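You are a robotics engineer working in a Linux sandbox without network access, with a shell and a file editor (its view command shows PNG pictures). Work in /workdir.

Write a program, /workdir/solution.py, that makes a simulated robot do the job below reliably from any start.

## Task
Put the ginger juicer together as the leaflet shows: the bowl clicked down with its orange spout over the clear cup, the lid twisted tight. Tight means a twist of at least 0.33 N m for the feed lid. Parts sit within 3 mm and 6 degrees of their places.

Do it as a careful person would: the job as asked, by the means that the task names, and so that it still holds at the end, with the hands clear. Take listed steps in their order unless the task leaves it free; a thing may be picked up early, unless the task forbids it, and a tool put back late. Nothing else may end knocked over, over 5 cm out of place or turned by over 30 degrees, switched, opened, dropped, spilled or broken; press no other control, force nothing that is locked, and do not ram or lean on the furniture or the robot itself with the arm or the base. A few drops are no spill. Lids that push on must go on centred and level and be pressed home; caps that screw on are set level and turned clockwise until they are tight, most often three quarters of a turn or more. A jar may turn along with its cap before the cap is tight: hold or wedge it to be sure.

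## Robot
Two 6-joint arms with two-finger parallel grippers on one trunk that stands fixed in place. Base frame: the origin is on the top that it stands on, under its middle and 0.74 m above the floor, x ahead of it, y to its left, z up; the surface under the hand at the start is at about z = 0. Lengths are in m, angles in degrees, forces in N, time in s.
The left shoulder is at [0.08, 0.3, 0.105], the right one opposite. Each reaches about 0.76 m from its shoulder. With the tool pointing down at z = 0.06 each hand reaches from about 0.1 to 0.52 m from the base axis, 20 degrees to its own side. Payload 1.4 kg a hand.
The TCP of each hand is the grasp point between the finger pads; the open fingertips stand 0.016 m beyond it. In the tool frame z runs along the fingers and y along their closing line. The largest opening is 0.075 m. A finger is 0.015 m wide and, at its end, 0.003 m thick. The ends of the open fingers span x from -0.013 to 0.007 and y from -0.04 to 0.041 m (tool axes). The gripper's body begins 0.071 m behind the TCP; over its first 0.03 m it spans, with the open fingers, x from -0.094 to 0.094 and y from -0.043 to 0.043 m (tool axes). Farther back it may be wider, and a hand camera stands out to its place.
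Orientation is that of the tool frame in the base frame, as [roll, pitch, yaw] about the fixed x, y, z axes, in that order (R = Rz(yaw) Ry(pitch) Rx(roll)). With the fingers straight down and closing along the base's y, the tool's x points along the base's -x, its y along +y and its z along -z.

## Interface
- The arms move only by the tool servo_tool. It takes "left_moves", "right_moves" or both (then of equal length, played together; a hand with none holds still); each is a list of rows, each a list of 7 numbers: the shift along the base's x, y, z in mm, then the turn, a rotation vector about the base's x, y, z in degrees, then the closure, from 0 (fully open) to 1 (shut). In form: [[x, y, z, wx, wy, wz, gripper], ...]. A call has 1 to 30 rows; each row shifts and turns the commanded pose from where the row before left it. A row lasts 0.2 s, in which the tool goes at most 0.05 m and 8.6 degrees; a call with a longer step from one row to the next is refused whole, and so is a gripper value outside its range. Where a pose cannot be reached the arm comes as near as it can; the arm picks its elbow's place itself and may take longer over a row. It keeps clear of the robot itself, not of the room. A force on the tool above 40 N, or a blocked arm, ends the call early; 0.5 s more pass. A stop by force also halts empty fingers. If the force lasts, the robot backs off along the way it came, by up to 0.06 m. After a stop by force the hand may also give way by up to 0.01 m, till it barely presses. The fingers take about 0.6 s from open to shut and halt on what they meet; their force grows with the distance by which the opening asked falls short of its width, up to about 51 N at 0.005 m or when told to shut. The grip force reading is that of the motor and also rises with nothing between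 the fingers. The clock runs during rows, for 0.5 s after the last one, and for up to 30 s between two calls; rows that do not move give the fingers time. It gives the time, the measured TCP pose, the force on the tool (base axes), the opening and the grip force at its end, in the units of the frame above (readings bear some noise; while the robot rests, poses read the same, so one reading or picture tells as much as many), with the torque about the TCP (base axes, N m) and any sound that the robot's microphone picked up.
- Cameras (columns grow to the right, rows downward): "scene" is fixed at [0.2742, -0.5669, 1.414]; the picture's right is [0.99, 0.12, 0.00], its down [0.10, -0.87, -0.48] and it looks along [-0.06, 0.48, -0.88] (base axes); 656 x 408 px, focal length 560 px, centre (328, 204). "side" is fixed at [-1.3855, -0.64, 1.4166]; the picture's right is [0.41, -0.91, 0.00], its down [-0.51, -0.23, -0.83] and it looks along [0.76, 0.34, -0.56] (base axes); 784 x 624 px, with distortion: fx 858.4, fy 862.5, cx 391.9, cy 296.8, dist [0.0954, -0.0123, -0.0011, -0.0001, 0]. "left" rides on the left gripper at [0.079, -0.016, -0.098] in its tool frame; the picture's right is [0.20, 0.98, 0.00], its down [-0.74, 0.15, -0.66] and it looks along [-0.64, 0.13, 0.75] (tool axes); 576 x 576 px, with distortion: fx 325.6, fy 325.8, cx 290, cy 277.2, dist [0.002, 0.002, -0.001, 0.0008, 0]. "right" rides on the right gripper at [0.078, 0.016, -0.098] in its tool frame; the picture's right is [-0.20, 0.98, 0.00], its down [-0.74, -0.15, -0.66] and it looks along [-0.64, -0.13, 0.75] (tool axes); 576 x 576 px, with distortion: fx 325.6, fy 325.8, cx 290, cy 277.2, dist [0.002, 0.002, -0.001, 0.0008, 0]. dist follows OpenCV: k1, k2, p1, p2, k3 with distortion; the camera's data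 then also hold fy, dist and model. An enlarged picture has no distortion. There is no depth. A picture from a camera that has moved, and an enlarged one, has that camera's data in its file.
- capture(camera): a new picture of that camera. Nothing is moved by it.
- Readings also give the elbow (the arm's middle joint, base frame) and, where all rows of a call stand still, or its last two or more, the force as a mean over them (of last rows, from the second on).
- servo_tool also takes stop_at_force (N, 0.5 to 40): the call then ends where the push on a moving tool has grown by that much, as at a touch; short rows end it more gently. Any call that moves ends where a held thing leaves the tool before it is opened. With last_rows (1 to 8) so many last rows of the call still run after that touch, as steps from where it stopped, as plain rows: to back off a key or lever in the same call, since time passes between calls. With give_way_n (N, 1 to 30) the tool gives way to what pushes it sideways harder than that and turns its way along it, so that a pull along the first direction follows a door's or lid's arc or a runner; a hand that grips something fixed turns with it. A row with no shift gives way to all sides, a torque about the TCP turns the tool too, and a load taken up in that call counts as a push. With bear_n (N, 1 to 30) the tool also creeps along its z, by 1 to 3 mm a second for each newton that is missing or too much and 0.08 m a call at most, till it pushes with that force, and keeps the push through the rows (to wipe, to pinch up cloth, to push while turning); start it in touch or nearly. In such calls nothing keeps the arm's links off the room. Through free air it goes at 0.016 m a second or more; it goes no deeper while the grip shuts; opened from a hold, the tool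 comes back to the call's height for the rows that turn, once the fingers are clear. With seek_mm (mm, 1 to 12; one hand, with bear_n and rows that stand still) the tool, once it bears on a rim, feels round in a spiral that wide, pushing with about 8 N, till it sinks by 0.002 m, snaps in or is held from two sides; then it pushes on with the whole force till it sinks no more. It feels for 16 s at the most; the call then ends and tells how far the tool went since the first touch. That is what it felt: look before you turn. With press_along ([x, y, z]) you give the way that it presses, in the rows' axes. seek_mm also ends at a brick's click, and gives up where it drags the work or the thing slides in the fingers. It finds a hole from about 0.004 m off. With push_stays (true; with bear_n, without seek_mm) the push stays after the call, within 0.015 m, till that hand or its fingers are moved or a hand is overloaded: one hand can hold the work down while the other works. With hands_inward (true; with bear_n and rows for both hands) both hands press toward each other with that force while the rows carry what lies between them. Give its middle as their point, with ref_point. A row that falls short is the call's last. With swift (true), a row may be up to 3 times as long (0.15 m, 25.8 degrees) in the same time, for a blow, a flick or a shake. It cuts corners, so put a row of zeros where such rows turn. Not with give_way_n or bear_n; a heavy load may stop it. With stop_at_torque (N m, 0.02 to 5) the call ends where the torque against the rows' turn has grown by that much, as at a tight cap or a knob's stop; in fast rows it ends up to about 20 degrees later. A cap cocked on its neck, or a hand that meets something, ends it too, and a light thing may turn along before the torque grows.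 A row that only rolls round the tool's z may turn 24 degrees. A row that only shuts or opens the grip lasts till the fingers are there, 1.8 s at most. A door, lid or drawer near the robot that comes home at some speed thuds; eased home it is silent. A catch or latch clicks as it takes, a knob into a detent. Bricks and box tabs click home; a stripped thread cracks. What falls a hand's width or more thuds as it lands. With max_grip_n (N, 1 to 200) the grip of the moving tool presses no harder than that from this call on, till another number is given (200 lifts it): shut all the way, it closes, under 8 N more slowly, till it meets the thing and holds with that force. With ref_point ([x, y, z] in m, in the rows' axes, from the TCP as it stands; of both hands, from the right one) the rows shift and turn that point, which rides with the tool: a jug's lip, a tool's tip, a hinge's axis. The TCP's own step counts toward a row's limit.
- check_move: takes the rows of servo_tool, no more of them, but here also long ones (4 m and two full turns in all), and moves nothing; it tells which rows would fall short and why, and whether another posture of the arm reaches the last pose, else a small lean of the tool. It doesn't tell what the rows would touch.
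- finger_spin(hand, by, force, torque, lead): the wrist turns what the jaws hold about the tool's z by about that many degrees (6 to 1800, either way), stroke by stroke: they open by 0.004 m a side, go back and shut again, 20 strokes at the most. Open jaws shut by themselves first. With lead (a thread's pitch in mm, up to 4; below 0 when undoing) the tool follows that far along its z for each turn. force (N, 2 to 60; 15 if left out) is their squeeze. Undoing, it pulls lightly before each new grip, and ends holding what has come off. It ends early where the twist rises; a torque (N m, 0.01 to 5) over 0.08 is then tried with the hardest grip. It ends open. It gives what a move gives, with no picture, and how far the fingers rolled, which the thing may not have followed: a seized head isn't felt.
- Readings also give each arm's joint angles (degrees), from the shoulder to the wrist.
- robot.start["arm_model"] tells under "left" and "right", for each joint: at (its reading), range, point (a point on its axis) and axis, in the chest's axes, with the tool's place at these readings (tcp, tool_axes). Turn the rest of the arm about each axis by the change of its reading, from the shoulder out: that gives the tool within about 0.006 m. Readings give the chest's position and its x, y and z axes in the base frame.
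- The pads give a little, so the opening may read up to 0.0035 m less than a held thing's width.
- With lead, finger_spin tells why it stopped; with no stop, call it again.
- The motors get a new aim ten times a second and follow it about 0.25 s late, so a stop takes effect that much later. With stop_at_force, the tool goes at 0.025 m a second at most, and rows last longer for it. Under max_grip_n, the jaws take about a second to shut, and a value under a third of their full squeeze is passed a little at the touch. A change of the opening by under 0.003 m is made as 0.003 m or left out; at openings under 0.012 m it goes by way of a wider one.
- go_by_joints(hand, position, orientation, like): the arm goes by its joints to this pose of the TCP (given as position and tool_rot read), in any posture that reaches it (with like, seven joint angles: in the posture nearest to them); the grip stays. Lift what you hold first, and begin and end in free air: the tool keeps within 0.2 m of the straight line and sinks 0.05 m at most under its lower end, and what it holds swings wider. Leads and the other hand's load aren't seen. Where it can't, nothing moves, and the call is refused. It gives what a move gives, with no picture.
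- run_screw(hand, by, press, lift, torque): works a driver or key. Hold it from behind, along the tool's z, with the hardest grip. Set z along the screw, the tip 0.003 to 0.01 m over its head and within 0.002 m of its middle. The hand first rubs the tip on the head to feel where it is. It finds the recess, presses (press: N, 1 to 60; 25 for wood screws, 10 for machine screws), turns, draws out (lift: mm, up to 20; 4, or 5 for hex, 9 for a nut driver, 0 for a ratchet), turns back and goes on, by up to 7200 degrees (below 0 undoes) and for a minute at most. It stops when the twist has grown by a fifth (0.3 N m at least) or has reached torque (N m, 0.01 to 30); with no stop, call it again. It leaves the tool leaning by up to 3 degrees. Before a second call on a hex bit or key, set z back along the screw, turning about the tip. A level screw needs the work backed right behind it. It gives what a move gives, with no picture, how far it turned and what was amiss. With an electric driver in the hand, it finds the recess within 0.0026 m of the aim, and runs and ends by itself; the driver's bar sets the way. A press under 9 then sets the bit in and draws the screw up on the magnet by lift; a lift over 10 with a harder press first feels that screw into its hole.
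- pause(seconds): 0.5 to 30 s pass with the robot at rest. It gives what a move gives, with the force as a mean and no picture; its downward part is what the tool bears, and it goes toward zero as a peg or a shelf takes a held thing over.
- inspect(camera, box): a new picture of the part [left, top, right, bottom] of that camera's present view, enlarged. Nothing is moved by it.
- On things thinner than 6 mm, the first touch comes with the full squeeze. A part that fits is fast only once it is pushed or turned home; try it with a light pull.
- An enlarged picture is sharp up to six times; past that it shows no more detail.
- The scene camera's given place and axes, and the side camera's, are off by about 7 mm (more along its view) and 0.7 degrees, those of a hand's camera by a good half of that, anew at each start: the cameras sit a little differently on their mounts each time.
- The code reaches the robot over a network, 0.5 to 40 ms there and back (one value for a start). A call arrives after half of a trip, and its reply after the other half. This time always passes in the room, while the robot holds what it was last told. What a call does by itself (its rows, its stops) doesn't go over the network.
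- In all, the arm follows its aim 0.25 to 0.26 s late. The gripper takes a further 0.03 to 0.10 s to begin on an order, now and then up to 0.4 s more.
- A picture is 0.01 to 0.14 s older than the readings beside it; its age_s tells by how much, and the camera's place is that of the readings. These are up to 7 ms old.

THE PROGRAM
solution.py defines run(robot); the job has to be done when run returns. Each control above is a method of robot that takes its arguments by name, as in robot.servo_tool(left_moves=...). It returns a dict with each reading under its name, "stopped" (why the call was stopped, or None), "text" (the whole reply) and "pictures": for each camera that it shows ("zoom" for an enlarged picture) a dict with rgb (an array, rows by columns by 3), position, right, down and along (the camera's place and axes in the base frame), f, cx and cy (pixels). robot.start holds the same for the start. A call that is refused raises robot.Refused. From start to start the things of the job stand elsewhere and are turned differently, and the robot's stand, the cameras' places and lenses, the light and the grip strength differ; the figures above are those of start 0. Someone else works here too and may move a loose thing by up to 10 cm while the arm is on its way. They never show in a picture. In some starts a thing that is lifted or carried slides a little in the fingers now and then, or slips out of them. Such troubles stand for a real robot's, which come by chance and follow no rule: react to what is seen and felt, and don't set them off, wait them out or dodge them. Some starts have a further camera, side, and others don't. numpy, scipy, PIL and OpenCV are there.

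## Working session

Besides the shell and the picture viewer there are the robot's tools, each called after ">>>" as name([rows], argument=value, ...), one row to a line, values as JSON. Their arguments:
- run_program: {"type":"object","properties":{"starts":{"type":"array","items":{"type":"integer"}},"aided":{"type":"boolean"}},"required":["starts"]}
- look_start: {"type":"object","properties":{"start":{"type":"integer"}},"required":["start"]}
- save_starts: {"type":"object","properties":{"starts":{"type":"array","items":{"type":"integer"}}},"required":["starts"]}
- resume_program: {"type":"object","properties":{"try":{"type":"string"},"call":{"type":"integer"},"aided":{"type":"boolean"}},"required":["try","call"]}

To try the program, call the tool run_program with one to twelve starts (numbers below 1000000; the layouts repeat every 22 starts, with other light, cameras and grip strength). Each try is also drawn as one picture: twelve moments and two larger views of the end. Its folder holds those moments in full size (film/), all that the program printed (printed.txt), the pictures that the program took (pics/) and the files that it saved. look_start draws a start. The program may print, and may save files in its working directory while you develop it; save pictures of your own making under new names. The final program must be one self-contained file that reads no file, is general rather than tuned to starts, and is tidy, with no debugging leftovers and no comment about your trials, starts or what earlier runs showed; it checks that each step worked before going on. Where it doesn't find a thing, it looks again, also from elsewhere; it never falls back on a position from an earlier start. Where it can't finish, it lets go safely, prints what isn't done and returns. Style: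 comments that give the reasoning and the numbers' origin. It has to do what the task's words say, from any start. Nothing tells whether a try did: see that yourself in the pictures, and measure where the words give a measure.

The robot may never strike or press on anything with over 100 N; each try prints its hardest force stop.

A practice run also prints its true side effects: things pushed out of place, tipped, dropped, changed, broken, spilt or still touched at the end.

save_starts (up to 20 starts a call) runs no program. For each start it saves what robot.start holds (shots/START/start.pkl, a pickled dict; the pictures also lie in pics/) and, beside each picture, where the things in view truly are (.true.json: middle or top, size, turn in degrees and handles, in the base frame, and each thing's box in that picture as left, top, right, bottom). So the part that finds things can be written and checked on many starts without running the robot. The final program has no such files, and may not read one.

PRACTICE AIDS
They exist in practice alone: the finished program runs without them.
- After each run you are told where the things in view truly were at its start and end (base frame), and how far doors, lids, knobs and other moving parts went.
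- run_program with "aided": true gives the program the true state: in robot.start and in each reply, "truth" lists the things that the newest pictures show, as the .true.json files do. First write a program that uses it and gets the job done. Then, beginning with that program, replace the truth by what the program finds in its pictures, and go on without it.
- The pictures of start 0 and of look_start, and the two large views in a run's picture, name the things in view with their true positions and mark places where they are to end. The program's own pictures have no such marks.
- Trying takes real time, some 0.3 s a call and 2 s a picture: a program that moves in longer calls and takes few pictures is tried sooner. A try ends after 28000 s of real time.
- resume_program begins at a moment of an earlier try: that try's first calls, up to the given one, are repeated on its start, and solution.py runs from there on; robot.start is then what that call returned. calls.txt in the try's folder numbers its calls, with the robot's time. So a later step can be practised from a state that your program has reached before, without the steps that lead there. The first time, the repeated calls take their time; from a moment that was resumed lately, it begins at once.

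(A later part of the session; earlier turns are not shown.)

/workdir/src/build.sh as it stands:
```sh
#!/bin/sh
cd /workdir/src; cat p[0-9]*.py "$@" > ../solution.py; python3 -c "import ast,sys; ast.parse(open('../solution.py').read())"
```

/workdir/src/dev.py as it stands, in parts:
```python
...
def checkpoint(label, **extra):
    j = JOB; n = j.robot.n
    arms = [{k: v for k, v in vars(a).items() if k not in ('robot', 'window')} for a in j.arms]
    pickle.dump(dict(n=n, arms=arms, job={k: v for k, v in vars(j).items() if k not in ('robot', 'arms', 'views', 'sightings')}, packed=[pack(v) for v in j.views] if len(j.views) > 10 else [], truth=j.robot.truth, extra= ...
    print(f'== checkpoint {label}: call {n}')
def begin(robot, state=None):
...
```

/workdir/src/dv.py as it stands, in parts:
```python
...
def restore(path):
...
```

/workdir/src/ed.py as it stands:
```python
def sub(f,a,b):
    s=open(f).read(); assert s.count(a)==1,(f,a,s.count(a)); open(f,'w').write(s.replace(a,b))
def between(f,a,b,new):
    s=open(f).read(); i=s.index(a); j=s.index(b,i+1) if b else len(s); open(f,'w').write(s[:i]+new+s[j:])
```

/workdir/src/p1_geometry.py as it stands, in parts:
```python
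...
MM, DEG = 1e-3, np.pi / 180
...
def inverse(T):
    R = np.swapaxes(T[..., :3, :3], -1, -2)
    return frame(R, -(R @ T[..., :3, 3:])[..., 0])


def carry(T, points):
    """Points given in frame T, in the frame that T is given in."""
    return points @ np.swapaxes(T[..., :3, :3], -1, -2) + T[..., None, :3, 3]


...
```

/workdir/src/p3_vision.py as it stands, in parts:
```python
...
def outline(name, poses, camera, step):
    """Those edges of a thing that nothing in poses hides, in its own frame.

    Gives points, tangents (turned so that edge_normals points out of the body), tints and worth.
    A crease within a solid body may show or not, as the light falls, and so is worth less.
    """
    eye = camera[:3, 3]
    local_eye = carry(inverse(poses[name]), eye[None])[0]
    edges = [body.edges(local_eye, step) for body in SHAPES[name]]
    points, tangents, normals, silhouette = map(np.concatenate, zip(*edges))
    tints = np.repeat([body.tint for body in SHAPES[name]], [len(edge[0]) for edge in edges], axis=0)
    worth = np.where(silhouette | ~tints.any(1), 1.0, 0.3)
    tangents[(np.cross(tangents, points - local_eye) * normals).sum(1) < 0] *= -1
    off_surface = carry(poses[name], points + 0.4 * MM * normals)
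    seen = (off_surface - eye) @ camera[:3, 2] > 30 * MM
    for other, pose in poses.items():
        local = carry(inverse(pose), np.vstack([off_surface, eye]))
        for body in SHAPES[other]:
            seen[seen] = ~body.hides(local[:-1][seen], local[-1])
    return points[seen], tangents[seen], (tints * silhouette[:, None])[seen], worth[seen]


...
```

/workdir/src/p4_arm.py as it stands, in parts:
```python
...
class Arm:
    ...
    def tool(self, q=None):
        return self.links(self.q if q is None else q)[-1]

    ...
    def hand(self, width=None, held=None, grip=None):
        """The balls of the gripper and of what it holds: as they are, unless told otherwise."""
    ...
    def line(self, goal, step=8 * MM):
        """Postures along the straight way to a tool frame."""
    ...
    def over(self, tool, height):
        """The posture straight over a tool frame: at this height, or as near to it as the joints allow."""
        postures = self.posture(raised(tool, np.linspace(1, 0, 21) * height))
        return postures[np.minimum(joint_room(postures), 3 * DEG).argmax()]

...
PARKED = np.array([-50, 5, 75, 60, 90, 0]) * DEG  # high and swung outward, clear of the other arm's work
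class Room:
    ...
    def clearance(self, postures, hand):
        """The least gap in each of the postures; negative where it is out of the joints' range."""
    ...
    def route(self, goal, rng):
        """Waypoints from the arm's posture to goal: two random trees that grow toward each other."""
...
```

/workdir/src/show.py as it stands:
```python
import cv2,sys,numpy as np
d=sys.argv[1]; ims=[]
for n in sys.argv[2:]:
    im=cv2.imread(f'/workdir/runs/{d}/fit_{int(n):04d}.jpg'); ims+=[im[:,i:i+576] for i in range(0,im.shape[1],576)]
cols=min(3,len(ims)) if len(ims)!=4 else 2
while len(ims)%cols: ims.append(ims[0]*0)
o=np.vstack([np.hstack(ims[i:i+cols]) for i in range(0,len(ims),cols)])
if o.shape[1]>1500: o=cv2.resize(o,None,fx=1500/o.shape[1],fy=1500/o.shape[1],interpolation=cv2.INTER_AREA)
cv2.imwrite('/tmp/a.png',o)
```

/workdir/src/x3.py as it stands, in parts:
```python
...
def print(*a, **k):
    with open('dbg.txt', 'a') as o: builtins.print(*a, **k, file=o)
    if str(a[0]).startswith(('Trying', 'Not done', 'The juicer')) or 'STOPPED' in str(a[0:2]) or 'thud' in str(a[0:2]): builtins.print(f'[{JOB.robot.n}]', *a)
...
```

```bash
cd /workdir/runs; for s in 48 61 62 66; do echo == $s; grep -v "^  \[" 036_start$s/dbg.txt | grep -v "^TWIST\|^HEX e\|^| true" | awk '{printf "%s; ", $0}' | sed -E 's/([0-9]\.[0-9]{2})[0-9]+/\1/g; s/== checkpoint /\n/g' | cut -c1-420; echo; done
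```

```text
== 48

find the juicer's base cpu 20: call 77; PLAN juice cup left 15 [0.2  0.08]; PLAN juice cup right 50 None; GATE juice cup 2 2.5; SITS juice cup 2.03 0.30 0.75 0.53; 
set the juice cup in its place cpu 124: call 160; PLAN pulp cup left 40 None; PLAN pulp cup left 40 None; GATE pulp cup 5 -0.3; SITS pulp cup 2.26 -0.18 2.25 0.42; PLAN pulp cup left 50 None; GATE pulp cup 1 0.2; SITS pulp cup 1.91 -0.66 0.87 0.53; 
set the pulp cup in its place cpu 136: call 307; PLAN bowl left 25 None; GATE bowl 0 -1.1; GATE bowl 0 0.6; SITS bowl 0.26 1.33 0.11 0.44; 
set the bowl in its place cpu 139: call 352; PUSH 15 [ 2.3 -2.6 16. ] ; PUSH 24 [-3.1  1.9 19.5] heard: snap; 
click the bowl down cpu 140: call 366; PLAN cage left 40 None; GATE cage 0 1.5; SITS cage 0.64 -0.02 0.21 0.61; 
set the cage in its place cpu 143: call 404; PLAN strainer left 40 None; GATE strainer 0 0.2; GATE strainer 0 0.7; SITS strainer 0.62 -0.50 0.11 0.51; 
set the strainer in its place cpu 147: call 454; PLAN auger left 45 None; GATE auger 0 1.2; HEX 7.0 11.75; SITS auger 4.50 2.02 3.78 0.40; PLAN auger left 45 None; GATE auger 0 1.1; HEX -7.0 12.77; SITS auger 5.08 0.25 3.63 0.44; PLAN auger left 45 None; GATE auger 0 1.1; HEX 14.0 14.52; SITS auger 0.41 -0.07 0.20 0.55; 
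set the auger in its place cpu 158: call 612; PLAN lid left 60 None; GATE lid 0 -1.8; SITS lid 0.04 -0.00 0.11 0.39; 
set the lid in its place cpu 161: call 656; 
twist the lid tight cpu 162: call 701; PLAN pusher right 65 None; GATE pusher 0 2.8; SITS pusher 0.80 -0.18 0.12 0.83; 
set the pusher in its place cpu 164: call 740; 
take the hands clear cpu 164: call 745; The juicer is put together.; 

== 61

find the juicer's base cpu 19: call 71; PLAN juice cup left 15 [0.14 0.02]; PLAN juice cup right 30 None; GATE juice cup 1 4.4; GATE juice cup 2 1.9; SITS juice cup 1.29 -0.24 0.30 0.67; 
set the juice cup in its place cpu 118: call 153; PLAN pulp cup left 35 None; GATE pulp cup 3 -0.4; SITS pulp cup 3.33 0.30 2.30 0.44; PLAN pulp cup left 55 None; GATE pulp cup 5 0.4; SITS pulp cup 1.72 -0.42 1.67 0.45; 
set the pulp cup in its place cpu 128: call 293; PLAN bowl left 30 [0.44 0.48]; PLAN bowl left 30 None; GATE bowl 2 -0.2; GATE bowl 1 0.6; SITS bowl 0.22 1.02 0.09 0.46; 
set the bowl in its place cpu 135: call 383; PUSH 15 [ 0.5 -1.7 22.4] heard: snap; 
click the bowl down cpu 135: call 396; PLAN cage left 45 None; GATE cage 0 2.5; SITS cage 1.23 -0.05 0.06 0.54; 
set the cage in its place cpu 138: call 436; PLAN strainer left 45 None; GATE strainer 0 0.5; GATE strainer 0 0.9; SITS strainer 0.23 -0.63 0.22 0.50; 
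set the strainer in its place cpu 143: call 487; PLAN auger left 50 None; GATE auger 0 1.8; HEX 0.0 11.86; SITS auger 0.86 -0.20 0.56 0.63; 
set the auger in its place cpu 146: call 537; PLAN lid right 60 None; GATE lid 1 -0.5; SITS lid 0.90 -0.00 0.29 0.49; 
set the lid in its place cpu 150: call 584; 
twist the lid tight cpu 151: call 628; PLAN pusher right 65 None; GATE pusher 0 2.6; SITS pusher 0.90 -0.05 0.25 0.82; 
set the pusher in its place cpu 154: call 669; 
take the hands clear cpu 154: call 674; The juicer is put together.; 

== 62

find the juicer's base cpu 20: call 73; PLAN juice cup right 60 None; GATE juice cup 0 1.9; SITS juice cup 2.11 0.05 1.53 0.57; 
set the juice cup in its place cpu 114: call 115; PLAN pulp cup left 45 None; GATE pulp cup 0 0.3; SITS pulp cup 2.87 -0.09 1.43 0.51; 
set the pulp cup in its place cpu 118: call 160; PLAN bowl left 25 None; GATE bowl 1 -0.4; GATE bowl 0 0.3; SITS bowl 0.32 1.11 0.21 0.46; 
set the bowl in its place cpu 121: call 212; PUSH 15 [ 1.4 -1.5 18.9] ; PUSH 24 [-2.1  0.5 21.8] heard: snap; 
click the bowl down cpu 122: call 226; PLAN cage left 40 None; GATE cage 0 0.6; SITS cage 0.89 -0.04 0.07 0.59; 
set the cage in its place cpu 125: call 264; PLAN strainer left 40 None; GATE strainer 0 0.6; GATE strainer 0 0.0; SITS strainer 1.36 -0.35 0.24 0.51; 
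set the strainer in its place cpu 129: call 313; PLAN auger left 45 None; GATE auger 0 1.4; HEX 0.0 16.54; SITS auger 0.14 0.03 0.05 0.65; 
set the auger in its place cpu 133: call 362; PLAN lid right 55 None; GATE lid 0 -1.3; SITS lid 0.53 0.17 0.33 0.65; 
set the lid in its place cpu 136: call 404; 
twist the lid tight cpu 136: call 450; PLAN pusher left 60 None; GATE pusher 1 0.4; SITS pusher 0.37 -0.14 0.13 0.83; 
set the pusher in its place cpu 140: call 495; 
take the hands clear cpu 140: call 499; The juicer is put together.; 

== 66

find the juicer's base cpu 19: call 74; PLAN juice cup right 45 None; GATE juice cup 0 0.7; SITS juice cup 2.04 0.43 1.26 0.56; 
set the juice cup in its place cpu 114: call 117; PLAN pulp cup left 35 None; GATE pulp cup 0 1.2; SITS pulp cup 2.14 -0.24 0.43 0.46; 
set the pulp cup in its place cpu 118: call 162; PLAN bowl left 30 None; GATE bowl 0 -1.7; GATE bowl 0 -1.1; SITS bowl 0.29 1.33 0.08 0.45; 
set the bowl in its place cpu 122: call 207; PUSH 15 [ 1.  -2.2 19.8] ; PUSH 24 [ 0.1 -0.8 27.6] heard: snap; 
click the bowl down cpu 122: call 221; PLAN cage left 45 None; GATE cage 1 0.5; SITS cage 0.99 0.25 0.31 0.53; 
set the cage in its place cpu 126: call 265; PLAN strainer left 45 None; GATE strainer 0 -0.3; GATE strainer 0 1.0; SITS strainer 1.48 -0.53 0.68 0.44; 
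set the strainer in its place cpu 130: call 314; PLAN auger left 50 None; Trying to set the auger in its place: the left arm was stopped: stopped in row 9 (left hand): the held thing left the tool; the commanded pose is now the measured one.; PLAN auger left 50 None; GATE auger 0 3.6; GATE auger 1 1.6; HEX 0.0 17.05; SITS auger 4.43 1.22 3.00 0.35; PLAN auger left 50 None; GATE auger 0 1.6; HEX 14.0 13.54; SITS auger
set the auger in its place cpu 141: call 457; PLAN lid right 55 None; GATE lid 0 -1.1; SITS lid 0.56 -0.06 0.14 0.45; 
set the lid in its place cpu 148: call 501; Trying to twist the lid tight: no free way for the left arm.; Trying to twist the lid tight: no free way for the left arm.; 
twist the lid tight cpu 160: call 547; PLAN pusher left 55 None; GATE pusher 0 -0.6; SITS pusher 1.26 -0.18 0.20 0.83; 
set the pusher in its place cpu 163: call 586; 
take the hands clear cpu 163: call 590; The juicer is put together.; 
```

```bash
cd /workdir/runs; sed -n '/checkpoint set the strainer/,/checkpoint set the auger/p' 036_start66/dbg.txt | cut -c1-190; awk '/^--- 333 /,/^--- 337 /' 036_start66/log.txt | grep -v right | cut -c1-200
```

```text
== checkpoint set the strainer in its place cpu 130: call 314
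PLAN auger left 50 None
  [325] look_again auger (140.1,-117.0,-0.4) lean(-0.1,0.0) yaw 90.8 sup 0.49/1.0 moved 3.0mm 0.1d  | true[325] (137,-119,0..82) tilt 0 yaw -9
  [325] look_again lid (158.1,-330.0,1.9) lean(-0.0,0.1) yaw 90.8 sup 0.68/0.5 moved 2.0mm 0.1d  | true[325] (159,-330,0..100) tilt 0 yaw 91
  [331] reach auger (138.2,-119.7,2.8) lean(-0.9,0.2) yaw 90.8 sup 0.59/0.9 moved 4.4mm 0.9d  | true[331] (137,-119,0..82) tilt 0 yaw -9
  [334] STOPPED stopped in row 9 (left hand): the held thing left the tool; the commanded pose is now the measured one
Trying to set the auger in its place: the left arm was stopped: stopped in row 9 (left hand): the held thing left the tool; the commanded pose is now the measured one.
  [350] find auger in 3 views: (138.1,-124.6,-0.0) lean(-0.0,0.0) yaw 90.8 | true[350] (137,-124,0..82) tilt 0 yaw -10
PLAN auger left 50 None
  [357] look_again auger (140.5,-122.7,-1.5) lean(-0.1,0.0) yaw 90.8 sup 0.42/1.0 moved 3.4mm 0.1d  | true[357] (137,-124,0..82) tilt 0 yaw -10
  [363] reach auger (138.4,-124.7,3.2) lean(-1.1,0.4) yaw 90.8 sup 0.56/0.9 moved 4.3mm 1.2d  | true[363] (137,-124,0..82) tilt 0 yaw -10
  [368] watch auger (138.9,-120.4,130.7) lean(-2.4,1.9) yaw 90.9 sup 0.63/0.8 moved 2.5mm 0.4d  | true[368] (135,-121,127..212) tilt 2 yaw -11
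  [375] watch auger (-2.1,-0.8,222.0) lean(-0.8,0.6) yaw 39.8 sup 0.61/0.8 moved 0.2mm 0.1d  | true[375] (-5,1,221..304) tilt 0 yaw -62
  [380] watch auger (-3.2,1.1,169.7) lean(0.1,-0.4) yaw 39.8 sup 0.58/1.3 moved 3.4mm 1.2d base:0.49/0.4 bowl:0.55/1.4 cage:0.50/1.6 | true[380] (-4,1,170..252) tilt 1 yaw -63
  [380] watch auger (7.7,-3.3,168.3) lean(0.5,0.5) yaw 39.8 sup 0.28/1.4 moved 3.5mm 2.0d base:0.49/0.4 bowl:0.54/1.4 cage:0.50/1.6 | true[380] (-4,1,170..252) tilt 1 yaw -63
  [385] watch auger (-1.1,-0.5,157.0) lean(-0.5,-0.0) yaw 40.1 sup 0.55/1.3 moved 1.5mm 0.3d base:0.49/0.4 bowl:0.53/1.5 cage:0.51/1.6 | true[385] (-1,-1,157..240) tilt 1 yaw -63
  [385] watch auger (0.3,-1.0,157.0) lean(-0.9,0.1) yaw 40.1 sup 0.56/1.3 moved 4.0mm 0.3d base:0.49/0.4 bowl:0.53/1.5 cage:0.51/1.6 | true[385] (-1,-1,157..240) tilt 1 yaw -63
GATE auger 0 3.6
  [392] watch auger (-0.7,0.6,155.5) lean(-0.2,0.1) yaw 39.7 sup 0.58/1.3 moved 1.0mm 0.1d base:0.49/0.4 bowl:0.52/1.5 cage:0.51/1.7 | true[392] (0,0,155..238) tilt 0 yaw -63
  [392] watch auger (-0.5,0.5,155.5) lean(-0.2,0.1) yaw 39.7 sup 0.57/1.3 moved 4.5mm 2.9d base:0.49/0.4 bowl:0.52/1.5 cage:0.51/1.7 | true[392] (0,0,155..238) tilt 0 yaw -63
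GATE auger 1 1.6
HEX 0.0 17.055789433182035
HEX end [-0.1   0.01 -0.18] 17.3
| true[398] (0,0,129..211) tilt 0 yaw -46
  [405] <genexpr> auger (1.5,3.6,125.2) lean(-1.2,-2.2) yaw 55.0 sup 0.33/1.9 moved 4.0mm 2.5d base:0.49/0.4 bowl:0.55/1.4 cage:0.51/1.6 | true[405] (0,0,124..206) tilt 0 yaw -59
  [405] <genexpr> auger (2.0,4.0,125.2) lean(-1.6,-2.5) yaw 55.6 sup 0.36/1.9 moved 3.3mm 2.7d base:0.49/0.4 bowl:0.55/1.4 cage:0.51/1.6 | true[405] (0,0,124..206) tilt 0 yaw -59
SITS auger 4.439642302266961 1.2277006136900692 3.0055441170391806 0.3576546902039582
PLAN auger left 50 None
  [415] look_again auger (1.3,3.0,124.5) lean(-1.5,-2.5) yaw 55.6 sup 0.39/1.0 moved 1.4mm 0.1d  | true[415] (0,0,124..206) tilt 0 yaw -59
  [415] look_again lid (158.2,-330.9,1.0) lean(-0.0,-0.0) yaw 90.8 sup 0.68/1.0 moved 1.3mm 0.0d  | true[415] (159,-330,0..100) tilt 0 yaw 91
  [421] reach auger (0.9,2.2,125.2) lean(-0.5,-0.9) yaw 55.6 sup 0.48/1.0 moved 2.1mm 2.0d  | true[421] (0,0,124..206) tilt 0 yaw -59
  [426] watch auger (3.7,-2.5,218.4) lean(-1.3,0.5) yaw 55.3 sup 0.59/0.8 moved 4.6mm 1.0d  | true[426] (1,0,217..300) tilt 1 yaw -58
  [432] watch auger (1.0,-0.5,218.8) lean(-0.5,0.3) yaw 90.0 sup 0.56/0.8 moved 0.3mm 0.3d  | true[432] (-2,1,218..300) tilt 0 yaw -24
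  [437] watch auger (-2.7,1.7,169.0) lean(0.4,-0.4) yaw 90.1 sup 0.66/1.4 moved 4.1mm 0.9d base:0.34/0.3 bowl:0.57/1.5 cage:0.54/1.6 | true[437] (-3,1,169..252) tilt 1 yaw -24
  [442] watch auger (-0.7,-1.4,154.8) lean(0.5,-0.2) yaw 89.8 sup 0.65/1.4 moved 0.4mm 0.3d base:0.34/0.3 bowl:0.54/1.6 cage:0.55/1.6 | true[442] (0,-2,155..237) tilt 0 yaw -24
  [442] watch auger (-0.6,-1.4,154.8) lean(0.4,-0.1) yaw 89.8 sup 0.65/1.4 moved 4.3mm 0.2d base:0.34/0.3 bowl:0.54/1.6 cage:0.54/1.6 | true[442] (0,-2,155..237) tilt 0 yaw -24
GATE auger 0 1.6
HEX 14.0 13.543135866911138
HEX end [-0.07 -0.03  0.26] 17.4
| true[450] (0,0,131..213) tilt 0 yaw -15
  [457] <genexpr> auger (-0.3,0.1,124.0) lean(0.1,0.4) yaw 89.0 sup 0.44/2.0 moved 0.3mm 0.5d base:0.34/0.4 bowl:0.55/1.5 cage:0.55/1.6 | true[457] (0,0,124..206) tilt 0 yaw -3
  [457] <genexpr> auger (0.7,0.3,124.1) lean(-0.6,0.3) yaw 89.1 sup 0.35/2.0 moved 3.6mm 0.3d base:0.35/0.4 bowl:0.55/1.5 cage:0.55/1.6 | true[457] (0,0,124..206) tilt 0 yaw -3
SITS auger 0.2752823330699991 0.0275754704724962 0.4508436590678856 0.43670703186769355
== checkpoint set the auger in its place cpu 141: call 457
--- 333 servo_tool left_moves=9 max_grip_n=50 by call<play<play<shut
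time: 709.8
left_position: [0.4661, 0.0284, 0.0743]
left_tool_rot: [178.9, 48.6, -159.4]
left_wrist_force: [6.3, -7.2, 1.1]
left_mean force: [6.0, -6.84, 1.26]
left_moment: [0.06, 0.08, -0.05]
left_width: 0.017
left_finger_force: 51.2
left_joint angles: [44.1, 32.9, 0.0, 80.5, 42.1, 133.3, 55.4]
left joints allow a turn about the tool's z of: [180.0, -60.0]
=== play left from [ 44.38  31.12  82.4   40.83 133.96  55.88] via 16: [ 43.9  32.9  57.   63.5 134.3  54.5] [ 43.9  33.5  54.2  65.7 134.3  54.5] [ 43.9  34.3  51.1  68.1 134.3  54.5] [ 43.9  35.2  4
--- 334 servo_tool left_moves=20 max_grip_n=50 by call<play<play<glide
time: 712.6
left_position: [0.4713, 0.0259, 0.1319]
left_tool_rot: [-180.0, 49.1, -158.6]
left_wrist_force: [0.0, -0.7, -0.3]
left_moment: [-0.03, 0.0, -0.01]
left_width: 0.0
left_finger_force: 39.5
left_joint angles: [43.9, 32.5, 0.0, 68.2, 53.5, 133.4, 54.9]
left joints allow a turn about the tool's z of: [180.0, -60.0]
stopped in row 9 (left hand): the held thing left the tool; the commanded pose is now the measured one
--- 335 go_by_joints hand=left position=[0.4713, 0.0259, 0.1319] orientation=[-180.0, 49.1, -158.6] like=[43.9, 32.5, 0.0, 68.2, 53.5, 133.4, 54.9] by call<take_stock<play<play
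time: 713.3
left_position: [0.4712, 0.0257, 0.1318]
left_tool_rot: [-180.0, 49.1, -158.6]
left_wrist_force: [0.1, -1.1, 0.2]
left_moment: [0.0, 0.01, -0.02]
left_width: 0.0
left_finger_force: 39.1
left_joint angles: [43.9, 32.5, 0.0, 68.3, 53.5, 133.3, 54.9]
=== play left from [ 43.94  32.52  68.26  53.5  133.39  54.97] via 2: [ 43.8  31.   68.6  52.1 134.4  54.9] [ 43.8  31.   68.6  52.1 134.4  54.9]
--- 336 servo_tool left_moves=6 max_grip_n=50 by call<play<play<glide
time: 715.0
left_position: [0.473, 0.0261, 0.1333]
left_tool_rot: [-179.4, 49.4, -158.0]
left_wrist_force: [5.0, -6.1, 1.5]
left_mean force: [4.2, -5.68, 1.46]
left_moment: [-0.02, 0.1, -0.01]
left_width: 0.0
left_finger_force: 39.2
left_joint angles: [43.8, 32.4, 0.0, 68.3, 53.1, 133.6, 55.0]
left joints allow a turn about the tool's z of: [180.0, -60.0]
=== MISS left auger [-0.15 -0.14  0.06 -0.45  0.1  -0.07] mm [1.76 0.41 1.55] lead [-0.59 -1.55 -0.08 -1.29 -0.64 -0.7   0.26 -0.17  1.77  0.41  0.66  0.46]
=== play left from [ 43.8   31.    68.61  52.12 134.38  54.9 ] via 0: 
--- 337 servo_tool left_moves=6 max_grip_n=50 by call<play<play<open_to
```

```bash
cd /workdir/runs; sed -n '/checkpoint set the juice/,/checkpoint set the pulp/p' 036_start48/dbg.txt | cut -c1-170 | grep -v "look_again [^p]"; sed -n '/checkpoint set the juice/,/checkpoint set the pulp/p' 036_start61/dbg.txt | cut -c1-170 | grep "genexpr"
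```

```text
== checkpoint set the juice cup in its place cpu 124: call 160
PLAN pulp cup left 40 None
  [170] look_again pulp cup (-245.9,-61.5,-0.9) lean(0.0,0.0) yaw 88.6 sup 0.66/1.0 moved 1.1mm 0.0d  | true[170] (-245,-61,0..80) tilt 0 yaw -164
  [170] look_again pusher (-146.6,85.2,-1.1) lean(-0.0,-0.0) yaw 88.6 sup 0.42/0.5 moved 1.4mm 0.1d  | true[170] (-147,85,0..83) tilt 0 yaw 100
  [182] find lid in 4 views: (136.9,-314.3,0.1) lean(0.0,-0.0) yaw 88.6 | true[182] (138,-313,0..100) tilt 0 yaw -149
PLAN pulp cup left 40 None
  [189] look_again pulp cup (-244.5,-61.6,-0.5) lean(-0.0,0.0) yaw 88.6 sup 0.73/1.0 moved 1.5mm 0.0d  | true[189] (-245,-61,0..80) tilt 0 yaw -164
  [195] reach pulp cup (-243.4,-61.4,-0.5) lean(-1.0,0.9) yaw 88.6 sup 0.62/0.9 moved 1.2mm 1.4d  | true[195] (-245,-61,0..80) tilt 0 yaw -164
  [200] watch pulp cup (-244.3,-57.1,117.4) lean(1.4,-2.2) yaw 88.9 sup 0.76/0.7 moved 4.1mm 3.5d  | true[200] (-244,-59,116..197) tilt 1 yaw -164
  [200] watch pulp cup (-244.7,-56.8,117.7) lean(1.8,-2.7) yaw 88.9 sup 0.83/0.7 moved 2.9mm 1.1d  | true[200] (-244,-59,116..197) tilt 1 yaw -164
  [208] watch pulp cup (3.0,104.4,117.7) lean(1.1,-0.6) yaw 70.7 sup 0.53/0.8 moved 5.6mm 1.1d  | true[208] (-1,109,117..205) tilt 6 yaw -177
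  [208] watch pulp cup (2.7,105.3,121.6) lean(-4.5,5.1) yaw 70.8 sup 0.81/0.7 moved 1.3mm 1.5d  | true[208] (-1,109,117..205) tilt 6 yaw -177
  [213] watch pulp cup (1.1,109.3,33.8) lean(-0.2,-0.6) yaw 70.4 sup 0.53/1.0 moved 1.2mm 0.5d base:0.65/1.3 | true[213] (0,108,34..114) tilt 1 yaw -176
  [218] watch pulp cup (-2.5,108.9,20.3) lean(0.4,-0.3) yaw 70.1 sup 0.43/1.0 moved 2.8mm 0.5d base:0.60/1.4 | true[218] (-1,107,20..101) tilt 0 yaw -177
  [224] watch pulp cup (3.2,107.4,19.6) lean(-0.8,-0.2) yaw 70.0 sup 0.46/0.9 moved 3.2mm 0.7d base:0.62/1.3 | true[224] (2,107,20..100) tilt 0 yaw -177
  [230] watch pulp cup (-3.8,108.4,17.7) lean(0.8,-0.1) yaw 70.0 sup 0.46/1.1 moved 3.2mm 0.6d base:0.59/1.4 | true[230] (-1,107,17..98) tilt 1 yaw -177
  [236] watch pulp cup (3.0,107.0,19.7) lean(-0.6,-0.1) yaw 69.9 sup 0.47/0.9 moved 3.1mm 0.7d base:0.64/1.3 | true[236] (2,107,20..100) tilt 0 yaw -177
  [242] watch pulp cup (-3.3,108.4,19.7) lean(0.9,-0.1) yaw 69.9 sup 0.43/1.0 moved 3.1mm 0.8d base:0.59/1.3 | true[242] (-1,107,19..100) tilt 1 yaw -177
  [248] watch pulp cup (-1.2,109.5,18.9) lean(0.4,-0.3) yaw 70.0 sup 0.44/1.1 moved 1.7mm 0.4d base:0.63/1.4 | true[248] (2,107,19..99) tilt 0 yaw -177
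GATE pulp cup 5 -0.3
  [256] <genexpr> pulp cup (2.1,108.8,11.7) lean(-0.7,-1.9) yaw 70.0 sup 0.42/1.8 moved 2.3mm 2.1d base:0.65/1.2 | true[256] (1,107,12..92) tilt 0 yaw -177
  [256] <genexpr> pulp cup (2.0,109.0,11.8) lean(-0.7,-2.2) yaw 70.1 sup 0.43/1.8 moved 4.4mm 2.3d base:0.65/1.2 | true[256] (1,107,12..92) tilt 0 yaw -177
SITS pulp cup 2.269241087912085 -0.18558511054464835 2.2541001025566128 0.4256566237098018
PLAN pulp cup left 50 None
  [265] look_again pulp cup (2.8,108.6,11.1) lean(-0.6,-2.1) yaw 70.1 sup 0.45/1.0 moved 1.1mm 0.1d  | true[265] (1,107,12..92) tilt 0 yaw -177
  [271] reach pulp cup (2.3,104.9,11.4) lean(-1.0,0.3) yaw 70.0 sup 0.57/0.9 moved 4.1mm 2.4d  | true[271] (1,107,12..92) tilt 0 yaw -177
  [276] watch pulp cup (0.8,106.6,118.5) lean(-1.5,0.3) yaw 69.9 sup 0.84/0.7 moved 4.3mm 0.8d  | true[276] (0,106,117..198) tilt 1 yaw -177
  [283] watch pulp cup (1.4,108.4,118.4) lean(-0.3,-0.3) yaw 70.0 sup 0.83/0.7 moved 0.0mm 0.1d  | true[283] (2,109,116..198) tilt 1 yaw -177
  [288] watch pulp cup (0.3,107.5,31.7) lean(1.0,-0.5) yaw 69.9 sup 0.57/1.1 moved 1.3mm 1.0d base:0.60/1.2 | true[288] (0,107,30..112) tilt 2 yaw -177
  [293] watch pulp cup (-1.1,105.7,19.4) lean(1.3,-1.3) yaw 69.8 sup 0.51/1.1 moved 1.7mm 1.9d base:0.59/1.2 | true[293] (-1,105,19..100) tilt 1 yaw -177
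  [299] watch pulp cup (-0.2,107.1,20.7) lean(-1.1,1.7) yaw 69.8 sup 0.49/1.2 moved 0.2mm 1.9d base:0.59/1.2 | true[299] (-1,108,19..101) tilt 2 yaw -177
GATE pulp cup 1 0.2
  [307] <genexpr> pulp cup (1.9,108.0,11.3) lean(-0.8,0.4) yaw 70.0 sup 0.54/1.8 moved 2.0mm 0.9d base:0.63/1.0 | true[307] (0,108,12..92) tilt 0 yaw -177
  [307] <genexpr> pulp cup (1.9,108.1,11.3) lean(-0.8,0.4) yaw 69.8 sup 0.54/1.8 moved 2.6mm 0.9d base:0.62/1.0 | true[307] (0,108,12..92) tilt 0 yaw -177
SITS pulp cup 1.9157527992572783 -0.6658428934509328 0.8720678075883268 0.5392793865731526
== checkpoint set the pulp cup in its place cpu 136: call 307
  [218] <genexpr> pulp cup (0.6,111.3,12.3) lean(-1.1,-2.0) yaw 80.0 sup 0.45/1.7 moved 3.3mm 2.3d base:0.61/1.1 | true[218] (-1,109,12..92) tilt 0 yaw 118
  [218] <genexpr> pulp cup (0.6,111.3,12.3) lean(-1.1,-2.0) yaw 79.9 sup 0.45/1.7 moved 4.4mm 2.2d base:0.60/1.1 | true[218] (-1,109,12..92) tilt 0 yaw 118
  [293] <genexpr> pulp cup (1.7,108.3,11.6) lean(-1.4,-0.9) yaw 80.0 sup 0.45/1.7 moved 1.8mm 1.7d base:0.62/1.0 | true[293] (0,107,12..92) tilt 0 yaw 118
  [293] <genexpr> pulp cup (1.7,108.2,11.6) lean(-1.4,-0.8) yaw 80.1 sup 0.45/1.7 moved 2.2mm 1.7d base:0.62/1.0 | true[293] (0,107,12..92) tilt 0 yaw 118
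```

```bash
cd /workdir/src; python3 show.py 036_start48 230 236 256
```

```text
(no output)
```

View /tmp/a.png

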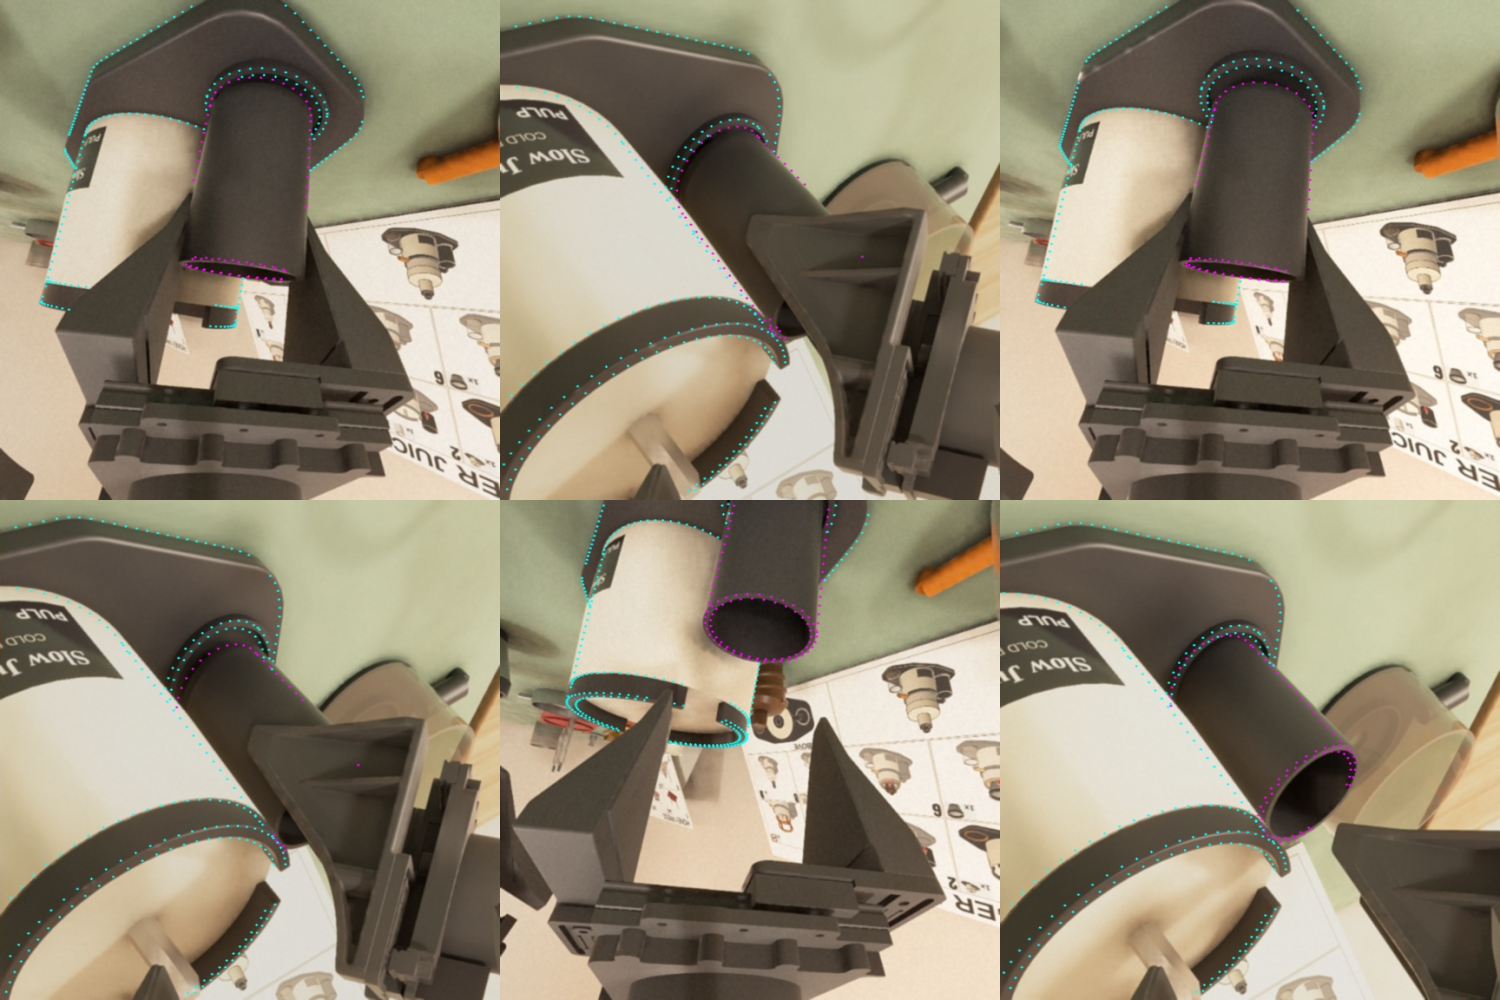

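```bash
cd /workdir/src; ./build.sh; cat > t20.py <<'E'
from dv import *
job=restore('../runs/036_start66/state_501.pkl')
print([a.q/DEG for a in job.arms])
for a in job.arms:
  for k in range(3):
    room=job.room(a); t=time.time()
    print(a.name, room.clearance(np.array([a.q,PARKED]),a.hand()),end=' ')
    try: print(len(room.route(PARKED,job.rng)),time.time()-t)
    except NoWay: print('noway',time.time()-t)
a=job.arms[0]; P=a.line(a.tool(a.over(a.tool(),.16)),step=.005); print(job.room(a).clearance(P,a.hand()), a.tool())
E
python3 t20.py; awk '/^--- 49[5-9] |^--- 50[0-5] /' ../runs/036_start66/log.txt | cut -c1-150
```

```text
[array([ 93.586, -17.161, 110.314,  77.09 , 142.741,  35.049]), array([57.559, 23.06 , 47.581, 51.478, 86.935,  2.171])]
left [0.029 0.136] noway 4.319090843200684
left [0.029 0.136] noway 4.2447333335876465
left [0.029 0.136] 4 1.5990512371063232
right [0.019 0.071] 1 0.02366352081298828
right [0.019 0.071] 1 0.024171829223632812
right [0.019 0.071] 1 0.023663997650146484
[0.031 0.032 0.034 0.035 0.036 0.036 0.036] [[-0.267  0.547  0.793  0.156]
 [ 0.742  0.642 -0.193  0.098]
 [-0.614  0.537 -0.578  0.209]
 [ 0.     0.     0.     1.   ]]
--- 495 inspect camera=left box=[261, 41, 576, 356] by call<picture<pictures<watch
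--- 496 servo_tool right_moves=6 max_grip_n=50 by call<play<play<glide
--- 497 servo_tool right_moves=6 max_grip_n=50 by call<play<play<open_to
--- 498 servo_tool right_moves=13 max_grip_n=50 by call<play<play<glide
--- 499 pause seconds=0.5 by call<settle<pictures<sits
--- 500 capture camera=right by call<picture<pictures<sits
--- 501 inspect camera=left box=[261, 42, 576, 356] by call<picture<pictures<sits
--- 502 servo_tool left_moves=30 max_grip_n=12 by call<play<play<glide
--- 503 servo_tool left_moves=23 max_grip_n=12 by call<play<play<glide
--- 504 servo_tool left_moves=6 max_grip_n=12 by call<play<play<glide
--- 505 servo_tool right_moves=30 max_grip_n=50 by call<play<play<glide
```

```bash
cd /workdir/runs; for s in 48 61 62 66; do grep "^TWIST" 036_start$s/dbg.txt | awk '{printf "%s/%s/z%s:%s ", $2,$4,$6,$9}'; echo; done; cd ../src; python3 - <<'E'
from ed import *
sub('p3_vision.py','''    for other, pose in poses.items():
        local = carry(inverse(pose), np.vstack([off_surface, eye]))
''','''    for other, pose in poses.items():
        # An edge that shows within 4 mm of the motor's own, stronger one would be mistaken for that.
        probes = carry(poses[name], points + 4 * MM * normals) if other == "base" and "cup" in name else off_surface
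        local = carry(inverse(pose), np.vstack([probes, eye]))
''')
E
grep -n "hides" p3_vision.py; sed -n '/^def outline/,/^def scan/p' p3_vision.py
```

```text
8/8/z-0.9:0.00 16/16/z-1.4:-0.03 24/24/z-1.5:-0.02 32/32/z-2.0:0.01 40/40/z-2.2:0.00 44/44/z-2.6:-0.02 48/47/z-2.3:-0.08 52/51/z-2.9:-0.05 56/56/z-3.0:-0.01 60/59/z-3.1:0.02 64/63/z-3.2:0.04 68/67/z-3.3:0.08 72/71/z-3.7:0.15 76/75/z-3.8:0.18 78/76/z-3.8:0.25 79/78/z-3.8:0.30 80/1/z-0.5:0.30 82/2/z-0.6:0.28 84/3/z-0.7:0.30 85/5/z-0.7:0.38 86/6/z-0.8:0.38 88/8/z-0.9:0.37 89/9/z-0.8:0.37 91/10/z-0.9:0.39 92/12/z-0.9:0.36 94/13/z-1.0:1.00 
8/8/z-0.6:0.00 16/16/z-0.8:0.00 24/23/z-1.1:-0.02 32/31/z-1.4:0.01 40/39/z-2.2:-0.03 44/43/z-2.3:0.01 48/47/z-2.4:0.01 52/51/z-2.5:0.04 56/55/z-2.4:0.03 60/59/z-2.6:0.04 64/63/z-2.8:0.06 68/67/z-2.9:0.09 72/70/z-3.0:0.18 76/74/z-3.2:0.18 78/75/z-3.0:0.24 79/77/z-3.2:0.20 80/1/z-0.5:0.22 82/2/z-0.6:0.26 84/4/z-0.8:0.28 85/6/z-0.8:0.29 86/7/z-0.8:0.30 88/9/z-0.8:0.30 89/10/z-0.7:0.31 91/11/z-0.7:0.28 92/12/z-1.0:0.90 
8/8/z-1.0:0.00 16/15/z-1.0:-0.02 24/23/z-1.4:-0.01 32/31/z-1.8:0.01 40/39/z-1.6:0.00 44/43/z-2.7:-0.01 48/46/z-3.4:0.01 52/50/z-3.5:0.02 56/54/z-4.0:0.04 60/58/z-4.2:0.07 64/62/z-4.2:0.09 68/66/z-4.3:0.15 72/70/z-4.7:0.21 76/74/z-4.8:0.30 78/76/z-5.0:0.32 79/77/z-5.1:0.29 80/0/z0.3:0.27 82/2/z0.3:0.26 84/3/z0.2:0.28 85/5/z0.0:0.29 86/6/z0.1:0.34 88/8/z0.2:0.35 89/9/z0.1:0.37 91/10/z-0.2:0.34 92/12/z-0.3:0.33 94/13/z-0.1:0.93 
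8/8/z-1.2:0.00 16/15/z-1.7:-0.01 24/24/z-1.9:-0.01 32/31/z-2.2:-0.04 40/40/z-2.7:-0.02 44/44/z-3.8:-0.06 48/47/z-4.0:-0.07 52/52/z-4.1:-0.05 56/56/z-4.2:0.01 60/59/z-4.4:0.00 64/63/z-4.6:0.07 68/67/z-4.6:0.10 72/71/z-4.8:0.16 76/75/z-4.8:0.22 78/76/z-4.9:0.26 79/78/z-4.9:0.31 80/1/z0.2:0.24 82/2/z-0.0:0.27 84/4/z-0.1:0.30 85/5/z-0.2:0.33 86/6/z-0.3:0.32 88/8/z-0.4:0.33 89/9/z-0.4:0.37 91/11/z-0.6:0.37 92/12/z-0.5:0.76 
116:    """Those edges of a thing that nothing in poses hides, in its own frame.
135:            seen[seen] = ~body.hides(local[:-1][seen], local[-1])
def outline(name, poses, camera, step):
    """Those edges of a thing that nothing in poses hides, in its own frame.

    Gives points, tangents (turned so that edge_normals points out of the body), tints and worth.
    A crease within a solid body may show or not, as the light falls, and so is worth less.
    """
    eye = camera[:3, 3]
    local_eye = carry(inverse(poses[name]), eye[None])[0]
    edges = [body.edges(local_eye, step) for body in SHAPES[name]]
    points, tangents, normals, silhouette = map(np.concatenate, zip(*edges))
    tints = np.repeat([body.tint for body in SHAPES[name]], [len(edge[0]) for edge in edges], axis=0)
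    worth = np.where(silhouette | ~tints.any(1), 1.0, 0.3)
    tangents[(np.cross(tangents, points - local_eye) * normals).sum(1) < 0] *= -1
    off_surface = carry(poses[name], points + 0.4 * MM * normals)
    seen = (off_surface - eye) @ camera[:3, 2] > 30 * MM
    for other, pose in poses.items():
        # An edge that shows within 4 mm of the motor's own, stronger one would be mistaken for that.
        probes = carry(poses[name], points + 4 * MM * normals) if other == "base" and "cup" in name else off_surface
        local = carry(inverse(pose), np.vstack([probes, eye]))
        for body in SHAPES[other]:
            seen[seen] = ~body.hides(local[:-1][seen], local[-1])
    return points[seen], tangents[seen], (tints * silhouette[:, None])[seen], worth[seen]


def scan(views, name, poses, moves, blur):
```

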